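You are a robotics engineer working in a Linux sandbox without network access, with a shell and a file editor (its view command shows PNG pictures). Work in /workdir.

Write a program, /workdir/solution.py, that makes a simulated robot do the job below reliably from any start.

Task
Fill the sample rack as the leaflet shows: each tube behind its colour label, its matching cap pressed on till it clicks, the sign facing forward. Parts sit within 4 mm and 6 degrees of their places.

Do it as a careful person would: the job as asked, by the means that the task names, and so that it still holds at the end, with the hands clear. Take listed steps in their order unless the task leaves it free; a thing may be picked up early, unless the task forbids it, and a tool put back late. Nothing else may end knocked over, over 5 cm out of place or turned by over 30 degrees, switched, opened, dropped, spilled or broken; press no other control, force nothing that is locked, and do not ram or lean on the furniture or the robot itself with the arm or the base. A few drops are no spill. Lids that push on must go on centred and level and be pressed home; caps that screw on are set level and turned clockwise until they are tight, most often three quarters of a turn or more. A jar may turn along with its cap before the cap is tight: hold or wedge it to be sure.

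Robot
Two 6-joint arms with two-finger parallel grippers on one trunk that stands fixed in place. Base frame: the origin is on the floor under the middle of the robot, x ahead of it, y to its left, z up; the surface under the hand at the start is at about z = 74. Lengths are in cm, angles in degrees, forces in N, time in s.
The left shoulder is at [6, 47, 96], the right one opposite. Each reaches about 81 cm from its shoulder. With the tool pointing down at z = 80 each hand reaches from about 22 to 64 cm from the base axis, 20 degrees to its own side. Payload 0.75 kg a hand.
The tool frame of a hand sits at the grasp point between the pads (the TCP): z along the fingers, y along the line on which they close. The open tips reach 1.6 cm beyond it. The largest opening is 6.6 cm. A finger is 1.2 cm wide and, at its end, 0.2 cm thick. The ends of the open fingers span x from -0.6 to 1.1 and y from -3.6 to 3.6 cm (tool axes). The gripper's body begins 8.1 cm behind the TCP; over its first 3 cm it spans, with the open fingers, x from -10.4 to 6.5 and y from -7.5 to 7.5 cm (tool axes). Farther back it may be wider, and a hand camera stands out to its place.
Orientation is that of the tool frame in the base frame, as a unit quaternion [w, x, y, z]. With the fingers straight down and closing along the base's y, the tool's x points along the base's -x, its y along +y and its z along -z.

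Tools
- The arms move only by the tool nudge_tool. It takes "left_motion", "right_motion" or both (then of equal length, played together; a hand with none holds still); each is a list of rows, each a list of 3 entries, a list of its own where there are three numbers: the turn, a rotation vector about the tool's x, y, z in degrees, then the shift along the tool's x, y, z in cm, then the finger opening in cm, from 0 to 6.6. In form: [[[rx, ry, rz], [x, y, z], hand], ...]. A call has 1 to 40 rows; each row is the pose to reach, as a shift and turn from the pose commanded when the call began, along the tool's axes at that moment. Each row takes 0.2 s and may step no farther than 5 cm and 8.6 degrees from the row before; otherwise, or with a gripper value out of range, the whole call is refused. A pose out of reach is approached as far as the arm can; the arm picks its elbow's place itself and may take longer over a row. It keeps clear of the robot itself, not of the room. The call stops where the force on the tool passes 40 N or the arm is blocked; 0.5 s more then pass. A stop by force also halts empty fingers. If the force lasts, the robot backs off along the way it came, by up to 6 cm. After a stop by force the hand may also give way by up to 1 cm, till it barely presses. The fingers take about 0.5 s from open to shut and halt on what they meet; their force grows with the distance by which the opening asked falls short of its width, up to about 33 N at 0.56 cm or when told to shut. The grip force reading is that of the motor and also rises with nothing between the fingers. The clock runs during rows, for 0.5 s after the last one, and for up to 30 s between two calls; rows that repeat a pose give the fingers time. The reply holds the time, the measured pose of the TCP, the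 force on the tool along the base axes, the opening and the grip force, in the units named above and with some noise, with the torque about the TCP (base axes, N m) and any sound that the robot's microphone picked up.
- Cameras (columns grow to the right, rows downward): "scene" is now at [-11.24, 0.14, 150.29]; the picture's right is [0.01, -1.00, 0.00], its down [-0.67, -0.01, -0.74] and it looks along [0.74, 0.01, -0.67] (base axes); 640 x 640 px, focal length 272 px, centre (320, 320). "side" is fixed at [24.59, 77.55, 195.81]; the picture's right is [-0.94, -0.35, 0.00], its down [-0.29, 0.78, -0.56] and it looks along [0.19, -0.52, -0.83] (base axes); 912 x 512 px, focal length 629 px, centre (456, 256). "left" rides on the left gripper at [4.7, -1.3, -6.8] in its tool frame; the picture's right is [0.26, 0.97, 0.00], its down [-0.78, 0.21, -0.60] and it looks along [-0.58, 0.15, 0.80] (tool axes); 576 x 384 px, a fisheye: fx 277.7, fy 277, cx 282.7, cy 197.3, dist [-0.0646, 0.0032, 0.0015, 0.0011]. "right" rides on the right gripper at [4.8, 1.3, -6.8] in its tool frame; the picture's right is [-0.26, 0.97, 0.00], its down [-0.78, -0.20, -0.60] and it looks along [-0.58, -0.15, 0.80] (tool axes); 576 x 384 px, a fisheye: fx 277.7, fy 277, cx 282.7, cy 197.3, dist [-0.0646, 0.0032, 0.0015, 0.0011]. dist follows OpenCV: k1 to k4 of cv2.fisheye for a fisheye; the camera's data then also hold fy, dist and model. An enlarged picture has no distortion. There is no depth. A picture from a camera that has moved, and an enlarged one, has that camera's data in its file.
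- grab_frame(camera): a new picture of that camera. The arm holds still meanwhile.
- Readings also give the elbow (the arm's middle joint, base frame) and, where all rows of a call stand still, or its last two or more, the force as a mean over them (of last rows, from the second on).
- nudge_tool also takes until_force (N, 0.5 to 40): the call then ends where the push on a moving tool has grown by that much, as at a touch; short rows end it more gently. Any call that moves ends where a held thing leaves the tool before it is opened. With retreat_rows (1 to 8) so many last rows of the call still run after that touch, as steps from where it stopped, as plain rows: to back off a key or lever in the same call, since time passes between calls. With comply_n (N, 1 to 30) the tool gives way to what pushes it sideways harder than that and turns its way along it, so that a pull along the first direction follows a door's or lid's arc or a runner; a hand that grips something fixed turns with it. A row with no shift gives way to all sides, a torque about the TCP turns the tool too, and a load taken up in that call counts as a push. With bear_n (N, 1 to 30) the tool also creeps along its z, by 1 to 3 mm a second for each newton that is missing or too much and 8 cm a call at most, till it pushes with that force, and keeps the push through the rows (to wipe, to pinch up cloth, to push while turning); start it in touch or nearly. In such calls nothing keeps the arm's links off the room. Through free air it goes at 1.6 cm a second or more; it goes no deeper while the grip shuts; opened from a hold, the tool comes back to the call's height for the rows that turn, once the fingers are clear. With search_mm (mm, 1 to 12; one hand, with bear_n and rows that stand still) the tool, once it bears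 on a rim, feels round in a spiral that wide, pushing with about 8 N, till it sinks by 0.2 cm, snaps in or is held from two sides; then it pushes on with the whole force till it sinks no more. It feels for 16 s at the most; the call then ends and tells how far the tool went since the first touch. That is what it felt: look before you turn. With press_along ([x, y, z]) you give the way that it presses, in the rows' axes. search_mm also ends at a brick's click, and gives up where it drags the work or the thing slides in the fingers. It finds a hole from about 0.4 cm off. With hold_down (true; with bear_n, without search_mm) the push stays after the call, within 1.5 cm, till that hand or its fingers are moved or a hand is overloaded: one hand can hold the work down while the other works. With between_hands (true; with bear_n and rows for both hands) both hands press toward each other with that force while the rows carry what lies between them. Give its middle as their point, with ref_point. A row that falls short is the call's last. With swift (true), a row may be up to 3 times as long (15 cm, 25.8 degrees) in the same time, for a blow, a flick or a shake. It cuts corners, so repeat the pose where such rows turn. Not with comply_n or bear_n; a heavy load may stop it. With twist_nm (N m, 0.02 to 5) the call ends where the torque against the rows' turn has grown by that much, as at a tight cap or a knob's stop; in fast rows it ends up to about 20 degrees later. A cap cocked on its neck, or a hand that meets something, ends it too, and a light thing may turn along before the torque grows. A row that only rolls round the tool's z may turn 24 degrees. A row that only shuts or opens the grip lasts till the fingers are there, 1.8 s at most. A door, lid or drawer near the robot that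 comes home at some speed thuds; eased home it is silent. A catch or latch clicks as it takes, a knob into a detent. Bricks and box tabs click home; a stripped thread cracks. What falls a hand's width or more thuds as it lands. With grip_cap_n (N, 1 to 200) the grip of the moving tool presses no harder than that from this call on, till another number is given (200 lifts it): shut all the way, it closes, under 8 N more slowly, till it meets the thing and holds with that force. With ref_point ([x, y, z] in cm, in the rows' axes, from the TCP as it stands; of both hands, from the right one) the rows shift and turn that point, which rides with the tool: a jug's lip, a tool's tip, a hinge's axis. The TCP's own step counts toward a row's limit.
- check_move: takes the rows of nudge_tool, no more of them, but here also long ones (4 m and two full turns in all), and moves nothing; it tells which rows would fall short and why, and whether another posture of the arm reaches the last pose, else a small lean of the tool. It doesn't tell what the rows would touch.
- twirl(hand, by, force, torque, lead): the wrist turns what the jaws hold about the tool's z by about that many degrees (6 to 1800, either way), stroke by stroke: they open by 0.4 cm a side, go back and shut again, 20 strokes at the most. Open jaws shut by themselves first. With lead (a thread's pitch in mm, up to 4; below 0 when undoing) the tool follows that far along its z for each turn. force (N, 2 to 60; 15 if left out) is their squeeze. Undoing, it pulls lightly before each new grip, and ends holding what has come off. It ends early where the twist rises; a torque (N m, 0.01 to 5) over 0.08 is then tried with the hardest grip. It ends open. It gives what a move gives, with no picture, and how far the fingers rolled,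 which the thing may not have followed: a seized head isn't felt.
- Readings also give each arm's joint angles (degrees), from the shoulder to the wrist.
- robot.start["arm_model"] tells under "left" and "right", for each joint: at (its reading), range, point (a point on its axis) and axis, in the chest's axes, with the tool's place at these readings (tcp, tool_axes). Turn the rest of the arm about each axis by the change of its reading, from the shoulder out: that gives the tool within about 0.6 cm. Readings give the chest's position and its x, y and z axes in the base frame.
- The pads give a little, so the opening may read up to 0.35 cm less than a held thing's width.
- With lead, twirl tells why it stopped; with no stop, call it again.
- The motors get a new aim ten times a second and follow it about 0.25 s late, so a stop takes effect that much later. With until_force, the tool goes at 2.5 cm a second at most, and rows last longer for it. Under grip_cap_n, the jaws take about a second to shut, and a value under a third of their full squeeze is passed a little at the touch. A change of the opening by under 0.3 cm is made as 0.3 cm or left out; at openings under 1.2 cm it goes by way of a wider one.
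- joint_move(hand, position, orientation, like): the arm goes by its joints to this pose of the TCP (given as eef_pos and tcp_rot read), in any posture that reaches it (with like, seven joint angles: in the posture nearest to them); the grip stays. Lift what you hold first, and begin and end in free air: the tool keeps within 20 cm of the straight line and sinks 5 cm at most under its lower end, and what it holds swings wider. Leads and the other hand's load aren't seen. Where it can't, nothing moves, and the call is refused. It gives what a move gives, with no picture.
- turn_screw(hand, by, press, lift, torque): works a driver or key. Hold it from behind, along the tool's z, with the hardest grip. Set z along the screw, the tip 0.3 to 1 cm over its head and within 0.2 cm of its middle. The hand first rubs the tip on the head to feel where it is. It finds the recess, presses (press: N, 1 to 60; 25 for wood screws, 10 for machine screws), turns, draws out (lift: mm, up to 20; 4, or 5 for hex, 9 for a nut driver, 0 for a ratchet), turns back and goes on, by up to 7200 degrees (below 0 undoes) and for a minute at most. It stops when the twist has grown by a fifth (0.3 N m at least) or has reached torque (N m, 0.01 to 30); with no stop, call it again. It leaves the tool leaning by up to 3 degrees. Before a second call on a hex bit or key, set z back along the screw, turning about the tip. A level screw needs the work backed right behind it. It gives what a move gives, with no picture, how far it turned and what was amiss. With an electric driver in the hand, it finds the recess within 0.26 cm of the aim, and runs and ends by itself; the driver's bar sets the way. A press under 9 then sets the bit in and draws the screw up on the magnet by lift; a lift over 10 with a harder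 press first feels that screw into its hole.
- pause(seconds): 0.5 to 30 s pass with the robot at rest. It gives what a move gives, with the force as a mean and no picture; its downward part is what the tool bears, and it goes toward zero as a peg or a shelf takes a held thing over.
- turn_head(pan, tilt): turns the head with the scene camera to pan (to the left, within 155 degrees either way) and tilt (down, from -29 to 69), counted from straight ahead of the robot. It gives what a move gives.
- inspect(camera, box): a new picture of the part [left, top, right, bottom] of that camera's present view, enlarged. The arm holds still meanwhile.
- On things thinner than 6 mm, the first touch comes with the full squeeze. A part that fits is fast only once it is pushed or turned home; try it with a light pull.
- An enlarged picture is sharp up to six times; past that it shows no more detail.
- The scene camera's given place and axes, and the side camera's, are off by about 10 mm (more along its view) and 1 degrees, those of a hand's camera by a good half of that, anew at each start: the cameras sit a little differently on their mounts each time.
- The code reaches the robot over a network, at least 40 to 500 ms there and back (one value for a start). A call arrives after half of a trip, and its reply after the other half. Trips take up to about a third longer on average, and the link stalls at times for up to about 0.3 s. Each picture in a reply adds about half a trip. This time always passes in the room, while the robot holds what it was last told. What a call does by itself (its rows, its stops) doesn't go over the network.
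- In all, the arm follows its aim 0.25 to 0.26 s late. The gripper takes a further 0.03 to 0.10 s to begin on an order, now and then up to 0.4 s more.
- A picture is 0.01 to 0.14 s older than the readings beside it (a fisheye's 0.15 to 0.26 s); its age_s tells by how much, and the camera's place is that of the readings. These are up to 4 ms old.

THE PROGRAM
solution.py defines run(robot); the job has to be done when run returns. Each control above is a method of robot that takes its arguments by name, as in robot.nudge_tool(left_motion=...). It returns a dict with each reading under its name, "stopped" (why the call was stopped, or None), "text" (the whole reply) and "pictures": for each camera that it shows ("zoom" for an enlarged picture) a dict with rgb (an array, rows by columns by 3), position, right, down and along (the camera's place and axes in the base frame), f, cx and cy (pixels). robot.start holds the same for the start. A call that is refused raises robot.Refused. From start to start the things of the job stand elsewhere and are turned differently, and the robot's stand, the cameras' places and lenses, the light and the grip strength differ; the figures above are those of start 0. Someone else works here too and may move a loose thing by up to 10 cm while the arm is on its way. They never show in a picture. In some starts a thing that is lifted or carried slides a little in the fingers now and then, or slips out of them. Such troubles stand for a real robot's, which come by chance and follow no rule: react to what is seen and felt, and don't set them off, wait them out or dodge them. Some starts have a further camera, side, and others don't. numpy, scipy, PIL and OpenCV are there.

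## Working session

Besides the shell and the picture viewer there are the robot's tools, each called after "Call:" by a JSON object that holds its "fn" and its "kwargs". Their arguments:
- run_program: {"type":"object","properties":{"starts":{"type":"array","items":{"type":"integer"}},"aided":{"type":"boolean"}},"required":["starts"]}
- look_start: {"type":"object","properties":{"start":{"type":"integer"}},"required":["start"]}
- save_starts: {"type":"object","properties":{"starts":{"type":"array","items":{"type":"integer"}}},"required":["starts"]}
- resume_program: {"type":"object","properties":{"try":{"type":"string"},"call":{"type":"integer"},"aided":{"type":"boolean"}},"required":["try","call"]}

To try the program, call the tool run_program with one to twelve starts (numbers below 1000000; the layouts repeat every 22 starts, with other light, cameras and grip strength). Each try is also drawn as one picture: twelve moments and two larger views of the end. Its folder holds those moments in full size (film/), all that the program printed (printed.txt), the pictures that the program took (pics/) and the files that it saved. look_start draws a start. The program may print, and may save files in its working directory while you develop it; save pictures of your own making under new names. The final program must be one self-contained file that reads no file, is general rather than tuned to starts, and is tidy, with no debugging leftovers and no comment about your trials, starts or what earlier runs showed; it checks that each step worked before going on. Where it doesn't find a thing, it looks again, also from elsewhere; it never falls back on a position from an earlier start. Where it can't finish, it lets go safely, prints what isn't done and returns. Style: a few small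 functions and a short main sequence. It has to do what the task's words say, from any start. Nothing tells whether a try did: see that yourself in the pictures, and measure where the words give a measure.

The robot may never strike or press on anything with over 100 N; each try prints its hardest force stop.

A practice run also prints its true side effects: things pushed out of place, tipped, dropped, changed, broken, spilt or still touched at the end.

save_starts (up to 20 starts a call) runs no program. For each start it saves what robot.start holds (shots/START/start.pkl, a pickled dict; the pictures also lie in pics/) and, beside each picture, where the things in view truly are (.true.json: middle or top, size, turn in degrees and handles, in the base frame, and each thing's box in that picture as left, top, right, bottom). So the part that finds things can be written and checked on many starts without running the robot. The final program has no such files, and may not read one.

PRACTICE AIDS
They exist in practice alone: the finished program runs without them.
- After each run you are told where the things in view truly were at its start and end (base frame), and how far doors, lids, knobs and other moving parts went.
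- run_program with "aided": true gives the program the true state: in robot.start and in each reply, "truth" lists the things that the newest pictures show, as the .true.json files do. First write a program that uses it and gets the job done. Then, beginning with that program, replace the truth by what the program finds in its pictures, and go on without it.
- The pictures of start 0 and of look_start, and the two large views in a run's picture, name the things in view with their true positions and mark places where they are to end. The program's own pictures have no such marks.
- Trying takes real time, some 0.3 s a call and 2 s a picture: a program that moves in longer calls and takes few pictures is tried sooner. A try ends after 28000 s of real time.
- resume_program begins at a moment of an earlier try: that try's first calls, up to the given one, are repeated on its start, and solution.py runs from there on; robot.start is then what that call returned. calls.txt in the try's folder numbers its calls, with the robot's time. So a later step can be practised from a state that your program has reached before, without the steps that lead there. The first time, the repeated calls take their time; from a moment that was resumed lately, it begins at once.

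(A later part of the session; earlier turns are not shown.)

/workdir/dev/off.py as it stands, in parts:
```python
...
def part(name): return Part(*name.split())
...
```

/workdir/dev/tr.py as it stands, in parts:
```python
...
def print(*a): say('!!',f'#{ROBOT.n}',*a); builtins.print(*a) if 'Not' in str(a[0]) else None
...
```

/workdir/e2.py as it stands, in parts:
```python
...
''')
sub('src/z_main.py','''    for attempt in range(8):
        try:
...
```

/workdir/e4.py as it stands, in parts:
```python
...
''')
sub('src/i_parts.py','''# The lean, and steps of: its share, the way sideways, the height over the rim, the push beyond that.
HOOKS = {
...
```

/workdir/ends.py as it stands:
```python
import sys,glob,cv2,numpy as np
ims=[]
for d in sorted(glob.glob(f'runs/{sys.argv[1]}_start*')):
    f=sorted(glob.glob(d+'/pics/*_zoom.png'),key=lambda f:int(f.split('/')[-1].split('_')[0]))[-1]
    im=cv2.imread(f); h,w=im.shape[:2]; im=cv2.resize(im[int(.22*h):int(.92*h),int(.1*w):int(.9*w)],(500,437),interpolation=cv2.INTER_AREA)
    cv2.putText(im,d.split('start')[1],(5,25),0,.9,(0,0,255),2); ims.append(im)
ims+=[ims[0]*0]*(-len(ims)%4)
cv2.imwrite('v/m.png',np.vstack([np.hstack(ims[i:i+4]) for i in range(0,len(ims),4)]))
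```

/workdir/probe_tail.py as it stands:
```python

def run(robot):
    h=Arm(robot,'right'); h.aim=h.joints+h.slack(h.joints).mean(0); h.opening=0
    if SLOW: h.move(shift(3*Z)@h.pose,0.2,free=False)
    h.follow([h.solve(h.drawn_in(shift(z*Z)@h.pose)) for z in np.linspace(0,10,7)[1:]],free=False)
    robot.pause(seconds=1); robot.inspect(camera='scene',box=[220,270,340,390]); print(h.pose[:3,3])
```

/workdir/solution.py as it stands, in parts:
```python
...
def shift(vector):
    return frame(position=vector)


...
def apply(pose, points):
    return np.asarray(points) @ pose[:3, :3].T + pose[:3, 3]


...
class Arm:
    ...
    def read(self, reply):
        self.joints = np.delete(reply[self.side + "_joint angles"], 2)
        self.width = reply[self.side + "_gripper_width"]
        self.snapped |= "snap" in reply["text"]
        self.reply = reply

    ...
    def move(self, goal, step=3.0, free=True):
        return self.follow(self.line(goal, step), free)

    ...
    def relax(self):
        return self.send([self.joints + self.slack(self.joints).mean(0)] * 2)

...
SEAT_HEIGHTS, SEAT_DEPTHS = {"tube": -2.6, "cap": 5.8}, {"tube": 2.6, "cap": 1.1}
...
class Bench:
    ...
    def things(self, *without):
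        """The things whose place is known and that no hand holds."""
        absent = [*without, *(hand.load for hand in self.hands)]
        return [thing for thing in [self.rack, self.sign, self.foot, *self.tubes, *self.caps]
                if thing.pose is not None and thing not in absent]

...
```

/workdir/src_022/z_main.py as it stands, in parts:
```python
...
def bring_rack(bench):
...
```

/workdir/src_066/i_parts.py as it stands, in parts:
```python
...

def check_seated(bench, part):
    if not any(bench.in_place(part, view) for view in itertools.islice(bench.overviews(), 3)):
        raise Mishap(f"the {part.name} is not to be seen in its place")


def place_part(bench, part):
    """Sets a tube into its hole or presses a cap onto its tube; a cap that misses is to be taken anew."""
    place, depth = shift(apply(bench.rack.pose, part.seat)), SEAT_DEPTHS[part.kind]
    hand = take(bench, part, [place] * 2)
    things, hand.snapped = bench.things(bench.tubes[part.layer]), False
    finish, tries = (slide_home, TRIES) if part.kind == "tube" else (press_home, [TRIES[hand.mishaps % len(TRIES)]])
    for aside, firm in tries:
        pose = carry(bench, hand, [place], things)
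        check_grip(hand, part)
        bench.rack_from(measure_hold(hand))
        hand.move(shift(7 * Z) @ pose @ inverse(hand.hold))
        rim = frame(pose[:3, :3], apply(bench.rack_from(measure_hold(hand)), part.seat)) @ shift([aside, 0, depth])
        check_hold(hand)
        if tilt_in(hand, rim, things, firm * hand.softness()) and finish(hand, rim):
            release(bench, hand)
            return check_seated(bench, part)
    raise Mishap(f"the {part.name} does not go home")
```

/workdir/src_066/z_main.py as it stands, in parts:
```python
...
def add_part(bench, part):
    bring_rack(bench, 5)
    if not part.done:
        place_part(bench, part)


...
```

Call:
{"fn": "resume_program", "kwargs": {"try": "066_start193", "call": 607}}

```text
start 193: the program ran to its end; ended at 1035 s after 3 calls; force stops 0; side effects: bt black cap is still touched; picture: runs/068_start193/film.png
truly, at the start (base frame, cm): sample rack middle [58.6, -10.2, 79.9], turned -87.0 degrees; black button tube middle [64.3, 28.5, 78.8], turned -153.0 degrees; red button tube middle [56.1, -29.7, 78.8], turned -88.0 degrees; blue button tube middle [63.0, 9.7, 78.8], turned 66.0 degrees; yellow button tube middle [64.8, -35.7, 78.8], turned -64.0 degrees; green button tube middle [59.1, 18.6, 78.8], turned -75.0 degrees; pink button tube middle [55.7, -44.9, 78.8], turned -98.0 degrees; orange button tube middle [53.1, 13.0, 78.8], turned 40.0 degrees; purple button tube middle [56.4, -38.8, 78.8], turned -123.0 degrees; header sign middle [74.6, 16.9, 79.2], turned -102.0 degrees; black tube cap middle [36.4, -34.2, 75.0], turned 108.0 degrees; red tube cap middle [36.9, 22.9, 75.0], turned -31.0 degrees; blue tube cap middle [32.9, -47.4, 75.0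], turned -172.0 degrees; yellow tube cap middle [39.9, 7.1, 75.0], turned -74.0 degrees; green tube cap middle [43.9, -21.0, 75.0], turned 94.0 degrees; pink tube cap middle [44.6, 15.4, 75.0], turned -43.0 degrees
truly, at the end (base frame, cm): sample rack middle [36.3, -1.8, 79.9], turned -85.0 degrees; black button tube middle [30.9, 9.6, 90.0], turned -133.0 degrees; red button tube middle [31.5, 2.8, 79.8], turned -78.0 degrees; blue button tube middle [31.9, -3.8, 79.8], turned 94.0 degrees; yellow button tube middle [32.5, -10.2, 79.8], turned -44.0 degrees; green button tube middle [37.4, 6.6, 83.0], turned -50.0 degrees; pink button tube middle [38.0, -0.1, 83.0], turned -97.0 degrees; orange button tube middle [38.7, -6.4, 83.0], turned 85.0 degrees; purple button tube middle [39.3, -13.0, 83.0], turned -102.0 degrees; header sign middle [74.6, 16.9, 79.2], turned -102.0 degrees; black tube cap middle [31.0, 9.7, 95.1], turned 52.0 degrees; red tube cap middle [36.9, 22.9, 75.0], turned -31.0 degrees; blue tube cap middle [32.9, -47.4, 75.0], turned -172.0 degrees; yellow tube cap middle [39.1, 36.7, 75.0], turned 16.0 degrees; green tube cap middle [37.4, 6.6, 87.6], turned 25.0 degrees; pink tube cap middle [38.0, -0.1, 87.6], turned -55.0 degrees
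[29.93118044 10.64307884 96.70824951]
```

```bash
cd /workdir && (cat src/a_geometry.py src/b_arm.py probe_tail.py; echo "SLOW=True") > solution.py
```

```text
(no output)
```

Call:
{"fn": "resume_program", "kwargs": {"try": "066_start193", "call": 607}}

```text
start 193: the program ran to its end; ended at 1039 s after 4 calls; force stops 0; side effects: bt black cap is still touched; picture: runs/069_start193/film.png
truly, at the start (base frame, cm): sample rack middle [58.6, -10.2, 79.9], turned -87.0 degrees; black button tube middle [64.3, 28.5, 78.8], turned -153.0 degrees; red button tube middle [56.1, -29.7, 78.8], turned -88.0 degrees; blue button tube middle [63.0, 9.7, 78.8], turned 66.0 degrees; yellow button tube middle [64.8, -35.7, 78.8], turned -64.0 degrees; green button tube middle [59.1, 18.6, 78.8], turned -75.0 degrees; pink button tube middle [55.7, -44.9, 78.8], turned -98.0 degrees; orange button tube middle [53.1, 13.0, 78.8], turned 40.0 degrees; purple button tube middle [56.4, -38.8, 78.8], turned -123.0 degrees; header sign middle [74.6, 16.9, 79.2], turned -102.0 degrees; black tube cap middle [36.4, -34.2, 75.0], turned 108.0 degrees; red tube cap middle [36.9, 22.9, 75.0], turned -31.0 degrees; blue tube cap middle [32.9, -47.4, 75.0], turned -172.0 degrees; yellow tube cap middle [39.9, 7.1, 75.0], turned -74.0 degrees; green tube cap middle [43.9, -21.0, 75.0], turned 94.0 degrees; pink tube cap middle [44.6, 15.4, 75.0], turned -43.0 degrees
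truly, at the end (base frame, cm): sample rack middle [36.3, -1.8, 79.9], turned -85.0 degrees; black button tube middle [30.8, 9.1, 79.8], turned -138.0 degrees; red button tube middle [31.5, 2.8, 79.8], turned -78.0 degrees; blue button tube middle [31.9, -3.8, 79.8], turned 94.0 degrees; yellow button tube middle [32.5, -10.2, 79.8], turned -44.0 degrees; green button tube middle [37.4, 6.6, 83.0], turned -50.0 degrees; pink button tube middle [38.0, -0.1, 83.0], turned -97.0 degrees; orange button tube middle [38.7, -6.4, 83.0], turned 85.0 degrees; purple button tube middle [39.3, -13.0, 83.0], turned -102.0 degrees; header sign middle [74.6, 16.9, 79.2], turned -102.0 degrees; black tube cap middle [30.9, 9.5, 97.7], turned 52.0 degrees; red tube cap middle [36.9, 22.9, 75.0], turned -31.0 degrees; blue tube cap middle [32.9, -47.4, 75.0], turned -172.0 degrees; yellow tube cap middle [39.1, 36.7, 75.0], turned 16.0 degrees; green tube cap middle [37.4, 6.6, 87.6], turned 25.0 degrees; pink tube cap middle [38.0, -0.1, 87.6], turned -55.0 degrees
[29.94971713 10.39321911 99.48246688]
```

```bash
cd /workdir && cp final_066.py solution.py && sed -n '/^def bring_rack/,$p' src/j_rack.py
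```

```text
def bring_rack(bench, within):
    """Looks over the table, and draws the rack toward its goal till it is near enough or can go no nearer."""
    for _ in range(40):
        bench.survey()
        trace('survey', bench)
        choice = astray(flat(bench.rack.pose[:3, 3]), flat(bench.rack.pose[:3, 0])) > within and choose_stroke(bench)
        if not choice:
            return
        stroke(bench, *choice)
```

```bash
cd /workdir && python - <<'EOF'
def sub(f,a,b):
    s=open(f).read(); assert s.count(a)==1,(f,a); open(f,'w').write(s.replace(a,b))
f='src/i_parts.py'
sub(f,'''def check_seated(''','''def back_off(hand):
    """Lifts the held part slowly, since a cap that is jerked off takes its tube along."""
    hand.relax()
    hand.move(shift(3 * Z) @ hand.pose, 0.2, free=False)


def check_seated(''')
sub(f,'''    place, depth = shift(apply(bench.rack.pose, part.seat)), SEAT_DEPTHS[part.kind]
''','''    place, depth, tube = shift(apply(bench.rack.pose, part.seat)), SEAT_DEPTHS[part.kind], bench.tubes[part.layer]
''')
sub(f,"things, hand.snapped = bench.things(bench.tubes[part.layer]), False","things, hand.snapped = bench.things(tube), False")
sub(f,'''            return check_seated(bench, part)
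''','''            return check_seated(bench, part)
        back_off(hand)
    if part is not tube:
        tube.pose, tube.done = None, False
''')
sub(f,'''"""Sets a tube into its hole or presses a cap onto its tube; a cap that misses is to be taken anew."""''',
 '''"""Sets a tube into its hole or presses a cap onto its tube; if a cap misses, its tube is to be found anew."""''')
sub('src/z_main.py','''    bring_rack(bench, 5)
    if not part.done:
        place_part(bench, part)
''','''    """Places a tube, or a cap once its tube stands in the rack."""
    bring_rack(bench, 5)
    for piece in (bench.tubes[part.layer], part):
        if not piece.done:
            place_part(bench, piece)
''')
EOF
./final.sh && cp solution.py final_070.py && rm -rf src_070 && cp -r src src_070 && diff final_066.py solution.py
```

```text
1596 lines, 0 over 120
1180a1181,1186
> def back_off(hand):
>     """Lifts the held part slowly, since a cap that is jerked off takes its tube along."""
>     hand.relax()
>     hand.move(shift(3 * Z) @ hand.pose, 0.2, free=False)
> 
> 
1187,1188c1193,1194
<     """Sets a tube into its hole or presses a cap onto its tube; a cap that misses is to be taken anew."""
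<     place, depth = shift(apply(bench.rack.pose, part.seat)), SEAT_DEPTHS[part.kind]
---
>     """Sets a tube into its hole or presses a cap onto its tube; if a cap misses, its tube is to be found anew."""
>     place, depth, tube = shift(apply(bench.rack.pose, part.seat)), SEAT_DEPTHS[part.kind], bench.tubes[part.layer]
1190c1196
<     things, hand.snapped = bench.things(bench.tubes[part.layer]), False
---
>     things, hand.snapped = bench.things(tube), False
1201a1208,1210
>         back_off(hand)
>     if part is not tube:
>         tube.pose, tube.done = None, False
1544a1554
>     """Places a tube, or a cap once its tube stands in the rack."""
1546,1547c1556,1558
<     if not part.done:
<         place_part(bench, part)
---
>     for piece in (bench.tubes[part.layer], part):
>         if not piece.done:
>             place_part(bench, piece)
```

Call:
{"fn": "run_program", "kwargs": {"starts": [193,199,200,201,202,203,204,205,206,207,208,209]}}

```text
start 193: the program ran to its end; ended at 1335 s after 780 calls; force stops 0; side effects: none; picture: runs/070_start193/film.png
truly, at the start (base frame, cm): sample rack middle [58.6, -10.2, 79.9], turned -87.0 degrees; black button tube middle [64.3, 28.5, 78.8], turned -153.0 degrees; red button tube middle [56.1, -29.7, 78.8], turned -88.0 degrees; blue button tube middle [63.0, 9.7, 78.8], turned 66.0 degrees; yellow button tube middle [64.8, -35.7, 78.8], turned -64.0 degrees; green button tube middle [59.1, 18.6, 78.8], turned -75.0 degrees; pink button tube middle [55.7, -44.9, 78.8], turned -98.0 degrees; orange button tube middle [53.1, 13.0, 78.8], turned 40.0 degrees; purple button tube middle [56.4, -38.8, 78.8], turned -123.0 degrees; header sign middle [74.6, 16.9, 79.2], turned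 -102.0 degrees; black tube cap middle [36.4, -34.2, 75.0], turned 108.0 degrees; red tube cap middle [36.9, 22.9, 75.0], turned -31.0 degrees; blue tube cap middle [32.9, -47.4, 75.0], turned -172.0 degrees; yellow tube cap middle [39.9, 7.1, 75.0], turned -74.0 degrees; green tube cap middle [43.9, -21.0, 75.0], turned 94.0 degrees; pink tube cap middle [44.6, 15.4, 75.0], turned -43.0 degrees
truly, at the end (base frame, cm): sample rack middle [36.5, -2.6, 79.9], turned -88.0 degrees; black button tube middle [31.6, 8.6, 79.8], turned -144.0 degrees; red button tube middle [31.8, 2.1, 79.8], turned -77.0 degrees; blue button tube middle [32.0, -4.3, 79.8], turned 95.0 degrees; yellow button tube middle [32.3, -10.9, 79.8], turned -40.0 degrees; green button tube middle [38.0, 5.7, 83.0], turned -31.0 degrees; pink button tube middle [38.3, -0.9, 83.0], turned -98.0 degrees; orange button tube middle [38.5, -7.3, 83.0], turned 83.0 degrees; purple button tube middle [39.0, -13.9, 83.0], turned -100.0 degrees; header sign middle [42.8, -2.3, 88.7], turned -87.0 degrees; black tube cap middle [31.6, 8.6, 84.4], turned 53.0 degrees; red tube cap middle [31.8, 2.1, 84.4], turned 49.0 degrees; blue tube cap middle [32.0, -4.3, 84.4], turned 140.0 degrees; yellow tube cap middle [32.3, -10.9, 84.4], turned 38.0 degrees; green tube cap middle [38.0, 5.7, 87.6], turned 146.0 degrees; pink tube cap middle [38.3, -0.9, 87.6], turned -54.0 degrees
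The rack is filled.

start 199: the program ran to its end; ended at 1509 s after 966 calls; force stops 0; side effects: none; picture: runs/070_start199/film.png
truly, at the start (base frame, cm): sample rack middle [62.4, 6.0, 79.9], turned 6.0 degrees; black button tube middle [58.9, 35.0, 78.8], turned -91.0 degrees; red button tube middle [53.6, -18.2, 78.8], turned 66.0 degrees; blue button tube middle [51.4, 26.6, 78.8], turned -124.0 degrees; yellow button tube middle [63.4, -24.8, 78.8], turned -62.0 degrees; green button tube middle [61.0, 28.4, 78.8], turned -84.0 degrees; pink button tube middle [59.6, -39.1, 78.8], turned -111.0 degrees; orange button tube middle [52.9, 21.0, 78.8], turned -63.0 degrees; purple button tube middle [52.2, -31.5, 78.8], turned -112.0 degrees; header sign middle [68.5, 32.2, 79.2], turned -79.0 degrees; black tube cap middle [35.9, -23.9, 75.0], turned 125.0 degrees; red tube cap middle [51.3, 33.6, 75.0], turned -42.0 degrees; blue tube cap middle [37.6, -40.9, 75.0], turned 122.0 degrees; yellow tube cap middle [34.5, 12.2, 75.0], turned -77.0 degrees; green tube cap middle [32.8, -10.3, 75.0], turned 106.0 degrees; pink tube cap middle [43.6, 23.8, 75.0], turned -61.0 degrees
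truly, at the end (base frame, cm): sample rack middle [35.4, -0.1, 79.9], turned -90.0 degrees; black button tube middle [31.1, 11.3, 79.8], turned -94.0 degrees; red button tube middle [30.9, 4.7, 79.8], turned 56.0 degrees; blue button tube middle [30.8, -1.7, 79.8], turned -22.0 degrees; yellow button tube middle [30.8, -8.2, 79.8], turned -57.0 degrees; green button tube middle [37.5, 8.0, 83.0], turned -63.0 degrees; pink button tube middle [37.4, 1.4, 83.0], turned -98.0 degrees; orange button tube middle [37.3, -4.9, 83.0], turned -24.0 degrees; purple button tube middle [37.3, -11.5, 83.0], turned -113.0 degrees; header sign middle [41.8, -0.2, 88.7], turned -90.0 degrees; black tube cap middle [31.1, 11.3, 84.4], turned 78.0 degrees; red tube cap middle [30.9, 4.7, 84.4], turned -20.0 degrees; blue tube cap middle [30.8, -1.7, 84.4], turned 108.0 degrees; yellow tube cap middle [30.8, -8.2, 84.4], turned -148.0 degrees; green tube cap middle [37.5, 8.0, 87.6], turned 76.0 degrees; pink tube cap middle [37.4, 1.4, 87.6], turned -93.0 degrees
the pink cap has been moved
The rack is filled.

start 200: the program ran to its end; ended at 1311 s after 815 calls; force stops 0; side effects: none; picture: runs/070_start200/film.png
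truly, at the start (base frame, cm): sample rack middle [58.0, 10.1, 79.9], turned -95.0 degrees; black button tube middle [52.2, 49.6, 78.8], turned -55.0 degrees; red button tube middle [41.4, -2.2, 78.8], turned -120.0 degrees; blue button tube middle [52.1, 38.1, 78.8], turned -64.0 degrees; yellow button tube middle [63.0, -13.3, 78.8], turned -127.0 degrees; green button tube middle [51.8, 44.1, 78.8], turned -81.0 degrees; pink button tube middle [58.8, -35.9, 78.8], turned -54.0 degrees; orange button tube middle [51.9, 32.5, 78.8], turned -82.0 degrees; purple button tube middle [54.5, -9.3, 78.8], turned -103.0 degrees; header sign middle [63.1, 41.5, 79.2], turned -60.0 degrees; black tube cap middle [52.7, -16.6, 75.0], turned 122.0 degrees; red tube cap middle [39.1, 44.8, 75.0], turned -167.0 degrees; blue tube cap middle [40.0, -34.3, 75.0], turned -139.0 degrees; yellow tube cap middle [35.2, 21.1, 75.0], turned -66.0 degrees; green tube cap middle [45.4, -9.7, 75.0], turned 57.0 degrees; pink tube cap middle [44.6, 25.0, 75.0], turned -43.0 degrees
truly, at the end (base frame, cm): sample rack middle [35.2, -0.9, 79.9], turned -94.0 degrees; black button tube middle [31.5, 10.9, 79.8], turned -67.0 degrees; red button tube middle [31.1, 4.2, 79.8], turned -173.0 degrees; blue button tube middle [30.6, -2.3, 79.8], turned -61.0 degrees; yellow button tube middle [30.0, -8.7, 79.8], turned -135.0 degrees; green button tube middle [37.8, 7.1, 83.0], turned -148.0 degrees; pink button tube middle [37.2, 0.7, 83.0], turned -40.0 degrees; orange button tube middle [36.6, -5.9, 83.0], turned -137.0 degrees; purple button tube middle [36.3, -12.4, 83.0], turned -92.0 degrees; header sign middle [41.5, -1.4, 88.7], turned -94.0 degrees; black tube cap middle [31.5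, 10.8, 84.4], turned 123.0 degrees; red tube cap middle [31.1, 4.2, 84.4], turned -177.0 degrees; blue tube cap middle [30.6, -2.3, 84.4], turned -161.0 degrees; yellow tube cap middle [30.0, -8.7, 84.4], turned -57.0 degrees; green tube cap middle [37.8, 7.1, 87.6], turned -92.0 degrees; pink tube cap middle [37.2, 0.7, 87.6], turned -44.0 degrees
The rack is filled.

start 201: the program ran to its end; ended at 1296 s after 826 calls; force stops 0; side effects: none; picture: runs/070_start201/film.png
truly, at the start (base frame, cm): sample rack middle [61.9, -9.2, 79.9], turned -99.0 degrees; black button tube middle [56.8, 30.3, 78.8], turned 147.0 degrees; red button tube middle [46.6, -24.4, 78.8], turned -110.0 degrees; blue button tube middle [61.3, 20.0, 78.8], turned -88.0 degrees; yellow button tube middle [54.5, -31.4, 78.8], turned -88.0 degrees; green button tube middle [53.4, 23.6, 78.8], turned -55.0 degrees; pink button tube middle [52.6, -47.3, 78.8], turned -88.0 degrees; orange button tube middle [62.1, 11.6, 78.8], turned -85.0 degrees; purple button tube middle [63.6, -39.0, 78.8], turned -94.0 degrees; header sign middle [72.8, 18.2, 79.2], turned -76.0 degrees; black tube cap middle [51.6, -40.4, 75.0], turned 111.0 degrees; red tube cap middle [35.4, 12.9, 75.0], turned 21.0 degrees; blue tube cap middle [37.3, -45.8, 75.0], turned -147.0 degrees; yellow tube cap middle [39.2, -0.6, 75.0], turned -73.0 degrees; green tube cap middle [43.9, -32.0, 75.0], turned 60.0 degrees; pink tube cap middle [44.4, 20.5, 75.0], turned -41.0 degrees
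truly, at the end (base frame, cm): sample rack middle [36.9, -1.5, 79.9], turned -89.0 degrees; black button tube middle [32.2, 9.7, 79.8], turned 160.0 degrees; red button tube middle [32.3, 3.3, 79.8], turned -101.0 degrees; blue button tube middle [32.4, -3.3, 79.8], turned -68.0 degrees; yellow button tube middle [32.5, -9.7, 79.8], turned -76.0 degrees; green button tube middle [38.7, 6.7, 83.0], turned -68.0 degrees; pink button tube middle [38.7, 0.1, 83.0], turned -76.0 degrees; orange button tube middle [38.8, -6.4, 83.0], turned -51.0 degrees; purple button tube middle [39.1, -12.9, 83.0], turned -77.0 degrees; header sign middle [43.1, -1.3, 88.7], turned -89.0 degrees; black tube cap middle [32.2, 9.7, 84.4], turned 101.0 degrees; red tube cap middle [32.3, 3.3, 84.4], turned 73.0 degrees; blue tube cap middle [32.4, -3.3, 84.4], turned -46.0 degrees; yellow tube cap middle [32.5, -9.7, 84.4], turned -78.0 degrees; green tube cap middle [38.7, 6.7, 87.6], turned 38.0 degrees; pink tube cap middle [38.7, 0.1, 87.6], turned -19.0 degrees
The rack is filled.

start 202: the program ran to its end; ended at 1725 s after 1130 calls; force stops 0; side effects: none; picture: runs/070_start202/film.png
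truly, at the start (base frame, cm): sample rack middle [62.2, 14.3, 79.9], turned 2.0 degrees; black button tube middle [60.5, 42.1, 78.8], turned -57.0 degrees; red button tube middle [63.4, -14.9, 78.8], turned -90.0 degrees; blue button tube middle [43.3, 23.7, 78.8], turned -71.0 degrees; yellow button tube middle [59.3, -28.9, 78.8], turned 52.0 degrees; green button tube middle [59.8, 36.7, 78.8], turned -110.0 degrees; pink button tube middle [58.5, -17.9, 78.8], turned -97.0 degrees; orange button tube middle [41.2, 17.0, 78.8], turned -67.0 degrees; purple button tube middle [42.4, -4.9, 78.8], turned -125.0 degrees; header sign middle [73.4, 34.5, 79.2], turned -122.0 degrees; black tube cap middle [58.0, -12.5, 75.0], turned 75.0 degrees; red tube cap middle [39.2, 30.1, 75.0], turned -3.0 degrees; blue tube cap middle [34.8, -20.2, 75.0], turned 54.0 degrees; yellow tube cap middle [48.9, 26.1, 75.0], turned -120.0 degrees; green tube cap middle [32.1, -0.9, 75.0], turned 60.0 degrees; pink tube cap middle [50.7, 34.7, 75.0], turned -88.0 degrees
truly, at the end (base frame, cm): sample rack middle [37.2, -1.5, 79.9], turned -89.0 degrees; black button tube middle [34.2, 9.8, 81.1], turned -46.0 degrees; red button tube middle [32.6, 3.4, 79.8], turned -100.0 degrees; blue button tube middle [32.8, -3.3, 79.8], turned -40.0 degrees; yellow button tube middle [32.8, -9.6, 79.8], turned 62.0 degrees; green button tube middle [38.9, 6.6, 83.0], turned -168.0 degrees; pink button tube middle [39.0, 0.1, 83.0], turned -85.0 degrees; orange button tube middle [39.2, -6.3, 83.0], turned 178.0 degrees; purple button tube middle [39.4, -12.9, 83.0], turned -144.0 degrees; header sign middle [73.4, 34.5, 79.2], turned -122.0 degrees; black tube cap middle [43.1, -31.4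, 75.0], turned -68.0 degrees; red tube cap middle [39.2, 30.1, 75.0], turned -3.0 degrees; blue tube cap middle [29.8, -28.5, 75.0], turned 75.0 degrees; yellow tube cap middle [48.9, 26.1, 75.0], turned -120.0 degrees; green tube cap middle [38.9, 6.6, 87.6], turned -171.0 degrees; pink tube cap middle [39.0, 0.1, 87.6], turned -88.0 degrees
the black cap does not go home
could not find the black tube
could not find the black tube
could not find the black tube
could not find the black tube
the black cap is not where it was
the black tube is out of reach
could not find the black tube
Not done: black tube, black cap, red cap, blue cap, yellow cap, sign

start 203: the program ran to its end; ended at 1446 s after 892 calls; force stops 0; side effects: none; picture: runs/070_start203/film.png
truly, at the start (base frame, cm): sample rack middle [61.9, -10.8, 79.9], turned -101.0 degrees; black button tube middle [58.2, 34.7, 78.8], turned -61.0 degrees; red button tube middle [64.0, -34.2, 78.8], turned -90.0 degrees; blue button tube middle [52.4, 18.9, 78.8], turned -94.0 degrees; yellow button tube middle [62.4, -44.9, 78.8], turned -54.0 degrees; green button tube middle [57.3, 27.6, 78.8], turned -112.0 degrees; pink button tube middle [61.6, -54.8, 78.8], turned -108.0 degrees; orange button tube middle [46.4, 5.8, 78.8], turned -98.0 degrees; purple button tube middle [54.1, -37.0, 78.8], turned -56.0 degrees; header sign middle [64.0, 15.3, 79.2], turned -51.0 degrees; black tube cap middle [48.4, -37.1, 75.0], turned 105.0 degrees; red tube cap middle [37.5, 23.5, 75.0], turned -23.0 degrees; blue tube cap middle [36.1, -48.4, 75.0], turned 153.0 degrees; yellow tube cap middle [32.6, 1.2, 75.0], turned -59.0 degrees; green tube cap middle [47.2, -25.5, 75.0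], turned 71.0 degrees; pink tube cap middle [47.4, 20.4, 75.0], turned -97.0 degrees
truly, at the end (base frame, cm): sample rack middle [35.6, -1.8, 79.9], turned -90.0 degrees; black button tube middle [31.2, 9.6, 79.8], turned -56.0 degrees; red button tube middle [31.1, 3.1, 79.8], turned 35.0 degrees; blue button tube middle [31.1, -3.4, 79.8], turned -83.0 degrees; yellow button tube middle [31.1, -10.0, 79.8], turned -26.0 degrees; green button tube middle [37.5, 6.4, 83.0], turned -56.0 degrees; pink button tube middle [37.5, -0.2, 83.0], turned -76.0 degrees; orange button tube middle [37.6, -6.6, 83.0], turned -11.0 degrees; purple button tube middle [37.6, -13.2, 83.0], turned -46.0 degrees; header sign middle [42.0, -1.9, 88.7], turned -90.0 degrees; black tube cap middle [31.2, 9.6, 84.4], turned -176.0 degrees; red tube cap middle [31.1, 3.1, 84.4], turned -23.0 degrees; blue tube cap middle [31.1, -3.4, 84.4], turned -98.0 degrees; yellow tube cap middle [31.1, -10.0, 84.4], turned -51.0 degrees; green tube cap middle [37.5, 6.4, 87.6], turned 113.0 degrees; pink tube cap middle [37.5, -0.2, 87.6], turned -68.0 degrees
the yellow cap has been moved
the red tube has slid in the fingers
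The rack is filled.

start 204: the program ran to its end; ended at 1199 s after 765 calls; force stops 0; side effects: none; picture: runs/070_start204/film.png
truly, at the start (base frame, cm): sample rack middle [61.2, -11.1, 79.9], turned -74.0 degrees; black button tube middle [61.7, 27.5, 78.8], turned -119.0 degrees; red button tube middle [45.9, -20.8, 78.8], turned -110.0 degrees; blue button tube middle [61.5, 19.6, 78.8], turned -45.0 degrees; yellow button tube middle [63.1, -35.3, 78.8], turned -126.0 degrees; green button tube middle [51.2, 17.2, 78.8], turned -75.0 degrees; pink button tube middle [52.5, -43.1, 78.8], turned -96.0 degrees; orange button tube middle [53.0, 12.2, 78.8], turned -89.0 degrees; purple button tube middle [52.5, -31.1, 78.8], turned -127.0 degrees; header sign middle [69.4, 17.9, 79.2], turned -110.0 degrees; black tube cap middle [37.9, -27.6, 75.0], turned 134.0 degrees; red tube cap middle [38.6, 21.5, 75.0], turned -37.0 degrees; blue tube cap middle [36.6, -38.7, 75.0], turned -137.0 degrees; yellow tube cap middle [36.1, 7.1, 75.0], turned -66.0 degrees; green tube cap middle [45.1, -33.6, 75.0], turned 64.0 degrees; pink tube cap middle [53.1, 24.1, 75.0], turned -65.0 degrees
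truly, at the end (base frame, cm): sample rack middle [36.3, -2.0, 79.9], turned -91.0 degrees; black button tube middle [32.0, 9.4, 79.8], turned -99.0 degrees; red button tube middle [31.9, 3.0, 79.8], turned -103.0 degrees; blue button tube middle [31.7, -3.6, 79.8], turned -28.0 degrees; yellow button tube middle [31.7, -10.1, 79.8], turned -105.0 degrees; green button tube middle [38.4, 6.1, 83.0], turned -31.0 degrees; pink button tube middle [38.2, -0.4, 83.0], turned -63.0 degrees; orange button tube middle [38.1, -6.9, 83.0], turned -31.0 degrees; purple button tube middle [38.2, -13.4, 83.0], turned -118.0 degrees; header sign middle [42.7, -2.0, 88.7], turned -91.0 degrees; black tube cap middle [32.0, 9.4, 84.4], turned -155.0 degrees; red tube cap middle [31.9, 3.0, 84.4], turned 2.0 degrees; blue tube cap middle [31.7, -3.6, 84.4], turned -136.0 degrees; yellow tube cap middle [31.7, -10.1, 84.4], turned -134.0 degrees; green tube cap middle [38.4, 6.1, 87.6], turned 154.0 degrees; pink tube cap middle [38.2, -0.4, 87.6], turned -105.0 degrees
the rack is not where it was
The rack is filled.

start 205: the program ran to its end; ended at 1027 s after 713 calls; force stops 0; side effects: none; picture: runs/070_start205/film.png
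truly, at the start (base frame, cm): sample rack middle [54.4, -0.1, 79.9], turned -96.0 degrees; black button tube middle [62.2, 27.5, 78.8], turned -89.0 degrees; red button tube middle [65.6, -22.7, 78.8], turned -66.0 degrees; blue button tube middle [59.7, 32.5, 78.8], turned -76.0 degrees; yellow button tube middle [52.1, -36.1, 78.8], turned 3.0 degrees; green button tube middle [53.4, 29.8, 78.8], turned -119.0 degrees; pink button tube middle [65.0, -31.8, 78.8], turned 16.0 degrees; orange button tube middle [61.6, 22.1, 78.8], turned -118.0 degrees; purple button tube middle [52.5, -29.0, 78.8], turned -114.0 degrees; header sign middle [77.7, 27.5, 79.2], turned -111.0 degrees; black tube cap middle [36.4, -24.4, 75.0], turned 117.0 degrees; red tube cap middle [38.5, 28.9, 75.0], turned -15.0 degrees; blue tube cap middle [57.8, -33.6, 75.0], turned -7.0 degrees; yellow tube cap middle [41.0, 16.0, 75.0], turned -83.0 degrees; green tube cap middle [50.2, -23.2, 75.0], turned 107.0 degrees; pink tube cap middle [47.1, 32.7, 75.0], turned -16.0 degrees
truly, at the end (base frame, cm): sample rack middle [34.8, -1.1, 79.9], turned -86.0 degrees; black button tube middle [29.5, 9.9, 79.8], turned -53.0 degrees; red button tube middle [29.9, 3.5, 79.8], turned -52.0 degrees; blue button tube middle [30.3, -3.0, 79.8], turned -56.0 degrees; yellow button tube middle [30.8, -9.6, 79.8], turned 4.0 degrees; green button tube middle [36.1, 7.1, 83.0], turned -98.0 degrees; pink button tube middle [36.5, 0.6, 83.0], turned 24.0 degrees; orange button tube middle [36.9, -5.9, 83.0], turned -150.0 degrees; purple button tube middle [37.5, -12.3, 83.0], turned -132.0 degrees; header sign middle [41.1, -0.6, 88.7], turned -86.0 degrees; black tube cap middle [29.5, 9.9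, 84.4], turned 66.0 degrees; red tube cap middle [29.9, 3.5, 84.4], turned 15.0 degrees; blue tube cap middle [30.3, -3.0, 84.4], turned 3.0 degrees; yellow tube cap middle [30.8, -9.6, 84.4], turned -135.0 degrees; green tube cap middle [36.1, 7.1, 87.6], turned 121.0 degrees; pink tube cap middle [36.5, 0.6, 87.6], turned -30.0 degrees
the purple cap is not where it was
The rack is filled.

start 206: the program ran to its end; ended at 1321 s after 865 calls; force stops 0; side effects: none; picture: runs/070_start206/film.png
truly, at the start (base frame, cm): sample rack middle [60.0, -10.4, 79.9], turned -102.0 degrees; black button tube middle [59.3, 24.6, 78.8], turned -80.0 degrees; red button tube middle [63.5, -34.0, 78.8], turned -67.0 degrees; blue button tube middle [58.8, 17.3, 78.8], turned -15.0 degrees; yellow button tube middle [52.5, -44.8, 78.8], turned 134.0 degrees; green button tube middle [52.3, 17.5, 78.8], turned -86.0 degrees; pink button tube middle [63.7, -43.0, 78.8], turned -84.0 degrees; orange button tube middle [51.1, 11.4, 78.8], turned -75.0 degrees; purple button tube middle [58.4, -37.2, 78.8], turned -59.0 degrees; header sign middle [66.7, 19.9, 79.2], turned -96.0 degrees; black tube cap middle [52.7, -30.2, 75.0], turned 109.0 degrees; red tube cap middle [51.1, 28.1, 75.0], turned 8.0 degrees; blue tube cap middle [32.3, -39.3, 75.0], turned -170.0 degrees; yellow tube cap middle [44.8, 2.1, 75.0], turned -118.0 degrees; green tube cap middle [41.5, -22.1, 75.0], turned 47.0 degrees; pink tube cap middle [35.4, 11.9, 75.0], turned -33.0 degrees
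truly, at the end (base frame, cm): sample rack middle [35.6, -1.7, 79.9], turned -87.0 degrees; black button tube middle [30.5, 9.4, 79.8], turned -39.0 degrees; red button tube middle [30.8, 2.9, 79.8], turned -47.0 degrees; blue button tube middle [31.2, -3.5, 79.8], turned 6.0 degrees; yellow button tube middle [31.5, -10.1, 79.8], turned -172.0 degrees; green button tube middle [37.0, 6.6, 83.0], turned -54.0 degrees; pink button tube middle [37.3, -0.1, 83.0], turned -142.0 degrees; orange button tube middle [37.7, -6.6, 83.0], turned 73.0 degrees; purple button tube middle [38.1, -13.1, 83.0], turned -54.0 degrees; header sign middle [41.8, -1.3, 88.7], turned -87.0 degrees; black tube cap middle [30.6, 9.4, 84.4], turned 159.0 degrees; red tube cap middle [30.8, 2.9, 84.4], turned -3.0 degrees; blue tube cap middle [31.2, -3.5, 84.4], turned -72.0 degrees; yellow tube cap middle [31.5, -10.1, 84.4], turned 92.0 degrees; green tube cap middle [37.0, 6.6, 87.6], turned 156.0 degrees; pink tube cap middle [37.3, -0.1, 87.6], turned -47.0 degrees
the pink tube has slid in the fingers
the pink cap has been moved
The rack is filled.

start 207: the program ran to its end; ended at 1174 s after 822 calls; force stops 0; side effects: none; picture: runs/070_start207/film.png
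truly, at the start (base frame, cm): sample rack middle [55.4, 1.4, 79.9], turned -94.0 degrees; black button tube middle [58.3, 38.0, 78.8], turned -128.0 degrees; red button tube middle [61.9, -26.5, 78.8], turned 12.0 degrees; blue button tube middle [60.1, 21.5, 78.8], turned -57.0 degrees; yellow button tube middle [62.3, -38.5, 78.8], turned -72.0 degrees; green button tube middle [66.1, 37.1, 78.8], turned -120.0 degrees; pink button tube middle [59.0, -32.8, 78.8], turned -110.0 degrees; orange button tube middle [43.0, 7.2, 78.8], turned -100.0 degrees; purple button tube middle [56.8, -19.5, 78.8], turned -76.0 degrees; header sign middle [77.4, 23.0, 79.2], turned -127.0 degrees; black tube cap middle [56.1, -26.2, 75.0], turned 62.0 degrees; red tube cap middle [45.7, 35.5, 75.0], turned -39.0 degrees; blue tube cap middle [37.6, -33.8, 75.0], turned 80.0 degrees; yellow tube cap middle [34.0, 12.6, 75.0], turned -91.0 degrees; green tube cap middle [42.3, -10.0, 75.0], turned 47.0 degrees; pink tube cap middle [40.4, 22.3, 75.0], turned -115.0 degrees
truly, at the end (base frame, cm): sample rack middle [35.4, -2.2, 79.9], turned -92.0 degrees; black button tube middle [31.3, 9.3, 79.8], turned -128.0 degrees; red button tube middle [31.0, 2.8, 79.8], turned 18.0 degrees; blue button tube middle [30.7, -3.6, 79.8], turned -45.0 degrees; yellow button tube middle [30.5, -10.2, 79.8], turned -56.0 degrees; green button tube middle [37.7, 5.8, 83.0], turned -146.0 degrees; pink button tube middle [37.3, -0.7, 83.0], turned -86.0 degrees; orange button tube middle [37.0, -7.2, 83.0], turned -136.0 degrees; purple button tube middle [36.9, -13.7, 83.0], turned -89.0 degrees; header sign middle [41.7, -2.4, 88.7], turned -92.0 degrees; black tube cap middle [31.3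, 9.3, 84.4], turned 83.0 degrees; red tube cap middle [31.0, 2.8, 84.4], turned -75.0 degrees; blue tube cap middle [30.7, -3.6, 84.4], turned 151.0 degrees; yellow tube cap middle [30.5, -10.2, 84.4], turned -153.0 degrees; green tube cap middle [37.7, 5.8, 87.6], turned -29.0 degrees; pink tube cap middle [37.3, -0.7, 87.6], turned -162.0 degrees
the purple tube has slid in the fingers
the purple cap is not where it was
The rack is filled.

start 208: the program ran to its end; ended at 1060 s after 735 calls; force stops 0; side effects: none; picture: runs/070_start208/film.png
truly, at the start (base frame, cm): sample rack middle [60.3, 10.1, 79.9], turned -77.0 degrees; black button tube middle [58.8, 52.9, 78.8], turned -101.0 degrees; red button tube middle [43.4, -4.3, 78.8], turned -77.0 degrees; blue button tube middle [56.5, 36.6, 78.8], turned -87.0 degrees; yellow button tube middle [58.3, -27.0, 78.8], turned -57.0 degrees; green button tube middle [61.8, 45.0, 78.8], turned 106.0 degrees; pink button tube middle [55.0, -33.3, 78.8], turned -94.0 degrees; orange button tube middle [46.7, 21.2, 78.8], turned -87.0 degrees; purple button tube middle [60.8, -15.6, 78.8], turned 77.0 degrees; header sign middle [76.3, 38.8, 79.2], turned -87.0 degrees; black tube cap middle [39.2, -18.0, 75.0], turned 130.0 degrees; red tube cap middle [50.0, 48.8, 75.0], turned 25.0 degrees; blue tube cap middle [38.9, -31.4, 75.0], turned 46.0 degrees; yellow tube cap middle [43.6, 29.6, 75.0], turned -101.0 degrees; green tube cap middle [51.4, -16.8, 75.0], turned 63.0 degrees; pink tube cap middle [44.7, 37.5, 75.0], turned -29.0 degrees
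truly, at the end (base frame, cm): sample rack middle [36.6, -1.5, 79.9], turned -95.0 degrees; black button tube middle [33.0, 10.3, 79.8], turned -125.0 degrees; red button tube middle [32.6, 3.7, 79.8], turned -22.0 degrees; blue button tube middle [31.9, -2.8, 79.8], turned -84.0 degrees; yellow button tube middle [31.3, -9.3, 79.8], turned -58.0 degrees; green button tube middle [39.2, 6.4, 83.0], turned 129.0 degrees; pink button tube middle [38.6, -0.1, 83.0], turned -86.0 degrees; orange button tube middle [38.0, -6.6, 83.0], turned -108.0 degrees; purple button tube middle [37.5, -13.1, 83.0], turned 65.0 degrees; header sign middle [42.9, -2.2, 88.7], turned -95.0 degrees; black tube cap middle [33.0, 10.3, 84.4], turned 161.0 degrees; red tube cap middle [32.6, 3.7, 84.4], turned 8.0 degrees; blue tube cap middle [31.9, -2.8, 84.4], turned 15.0 degrees; yellow tube cap middle [31.3, -9.3, 84.4], turned -80.0 degrees; green tube cap middle [39.2, 6.4, 87.6], turned -7.0 degrees; pink tube cap middle [38.6, -0.1, 87.6], turned -29.0 degrees
the red cap has been moved
The rack is filled.

start 209: the program ran to its end; ended at 1300 s after 792 calls; force stops 0; side effects: none; picture: runs/070_start209/film.png
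truly, at the start (base frame, cm): sample rack middle [56.2, -1.5, 79.9], turned -92.0 degrees; black button tube middle [63.2, 43.3, 78.8], turned -76.0 degrees; red button tube middle [57.3, -20.4, 78.8], turned -95.0 degrees; blue button tube middle [52.6, 26.6, 78.8], turned -88.0 degrees; yellow button tube middle [58.3, -33.3, 78.8], turned -83.0 degrees; green button tube middle [52.1, 37.8, 78.8], turned -121.0 degrees; pink button tube middle [54.6, -37.8, 78.8], turned -3.0 degrees; orange button tube middle [55.8, 21.9, 78.8], turned -104.0 degrees; purple button tube middle [51.7, -27.4, 78.8], turned -110.0 degrees; header sign middle [62.0, 29.5, 79.2], turned -89.0 degrees; black tube cap middle [33.2, -18.6, 75.0], turned 107.0 degrees; red tube cap middle [40.1, 32.4, 75.0], turned -48.0 degrees; blue tube cap middle [35.3, -39.5, 75.0], turned -145.0 degrees; yellow tube cap middle [41.5, 17.8, 75.0], turned -104.0 degrees; green tube cap middle [39.6, -16.2, 75.0], turned 67.0 degrees; pink tube cap middle [34.8, 23.6, 75.0], turned 131.0 degrees
truly, at the end (base frame, cm): sample rack middle [34.4, -0.9, 79.9], turned -87.0 degrees; black button tube middle [29.3, 10.2, 79.8], turned -25.0 degrees; red button tube middle [29.6, 3.7, 79.8], turned -138.0 degrees; blue button tube middle [29.9, -2.8, 79.8], turned -71.0 degrees; yellow button tube middle [30.2, -9.1, 79.8], turned -60.0 degrees; green button tube middle [35.9, 7.3, 83.0], turned -107.0 degrees; pink button tube middle [36.1, 0.9, 83.0], turned 13.0 degrees; orange button tube middle [36.4, -5.7, 83.0], turned -115.0 degrees; purple button tube middle [36.9, -12.2, 83.0], turned -98.0 degrees; header sign middle [40.6, -0.4, 88.7], turned -87.0 degrees; black tube cap middle [29.3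, 10.2, 84.4], turned 58.0 degrees; red tube cap middle [29.6, 3.7, 84.4], turned -29.0 degrees; blue tube cap middle [29.9, -2.8, 84.4], turned -145.0 degrees; yellow tube cap middle [30.2, -9.1, 84.4], turned -176.0 degrees; green tube cap middle [35.9, 7.3, 87.6], turned 106.0 degrees; pink tube cap middle [36.1, 0.9, 87.6], turned 71.0 degrees
The rack is filled.
```

```bash
cd /workdir && python ends.py 070 && cp v/m.png v/ends070.png && python - <<'EOF'
L=[l.split() for l in open('runs/070_start202/calls.txt')]
s=''
for l in L[640:900]:
    s+= (f' [{l[0]}]' if l[3]=='inspect' else {'nudge_tool':'.','joint_move':'J'}.get(l[3],'?'))
print(s)
EOF
grep -l "cap does not go home" runs/0[567]*/printed.txt runs/0[567]*/out.txt 2>/dev/null | while read f; do echo "$(echo $f | cut -d/ -f2) $(grep -a -o '[a-z]* cap does not go home' $f | cut -d' ' -f1 | uniq | tr '\n' ' ')"; done; ls -d runs/0[567]*_start* | wc -l
```

```text
......... [650].... [655] [656] [657] [658]. [660]. [662]....... [670].J. [674]. [676]...... [683]...J. [689] [690] [691] [692]. [694]. [696]....... [704].J. [708]. [710]...... [717]...J. [723] [724] [725] [726]. [728]. [730].... [735].J. [739]. [741]......... [751]...J. [757] [758] [759] [760]. [762]. [764].. [767].J. [771]. [773]............J.J. [790]......J. [799] [800] [801]. [803].. [806].. [809].. [812]J.. [816]J.. [820]J.. [824].. [827].. [830]J.. [834]..... [840] [841] [842]. [844]J.. [848].. [851].. [854].. [857].. [860].. [863].. [866].. [869]J.. [873]J..... [880] [881] [882]. [884].. [887]J.. [891].. [894]J.. [898]..
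055_start135 green 
060_start168 black 
060_start172 purple 
064_start178 black 
066_start193 black 
066_start195 orange 
066_start197 black 
070_start202 black 
050_start82 pink 
052_start107 orange 
052_start109 green 
054_start123 black 
054_start126 yellow 
063_start112 black 
155
```

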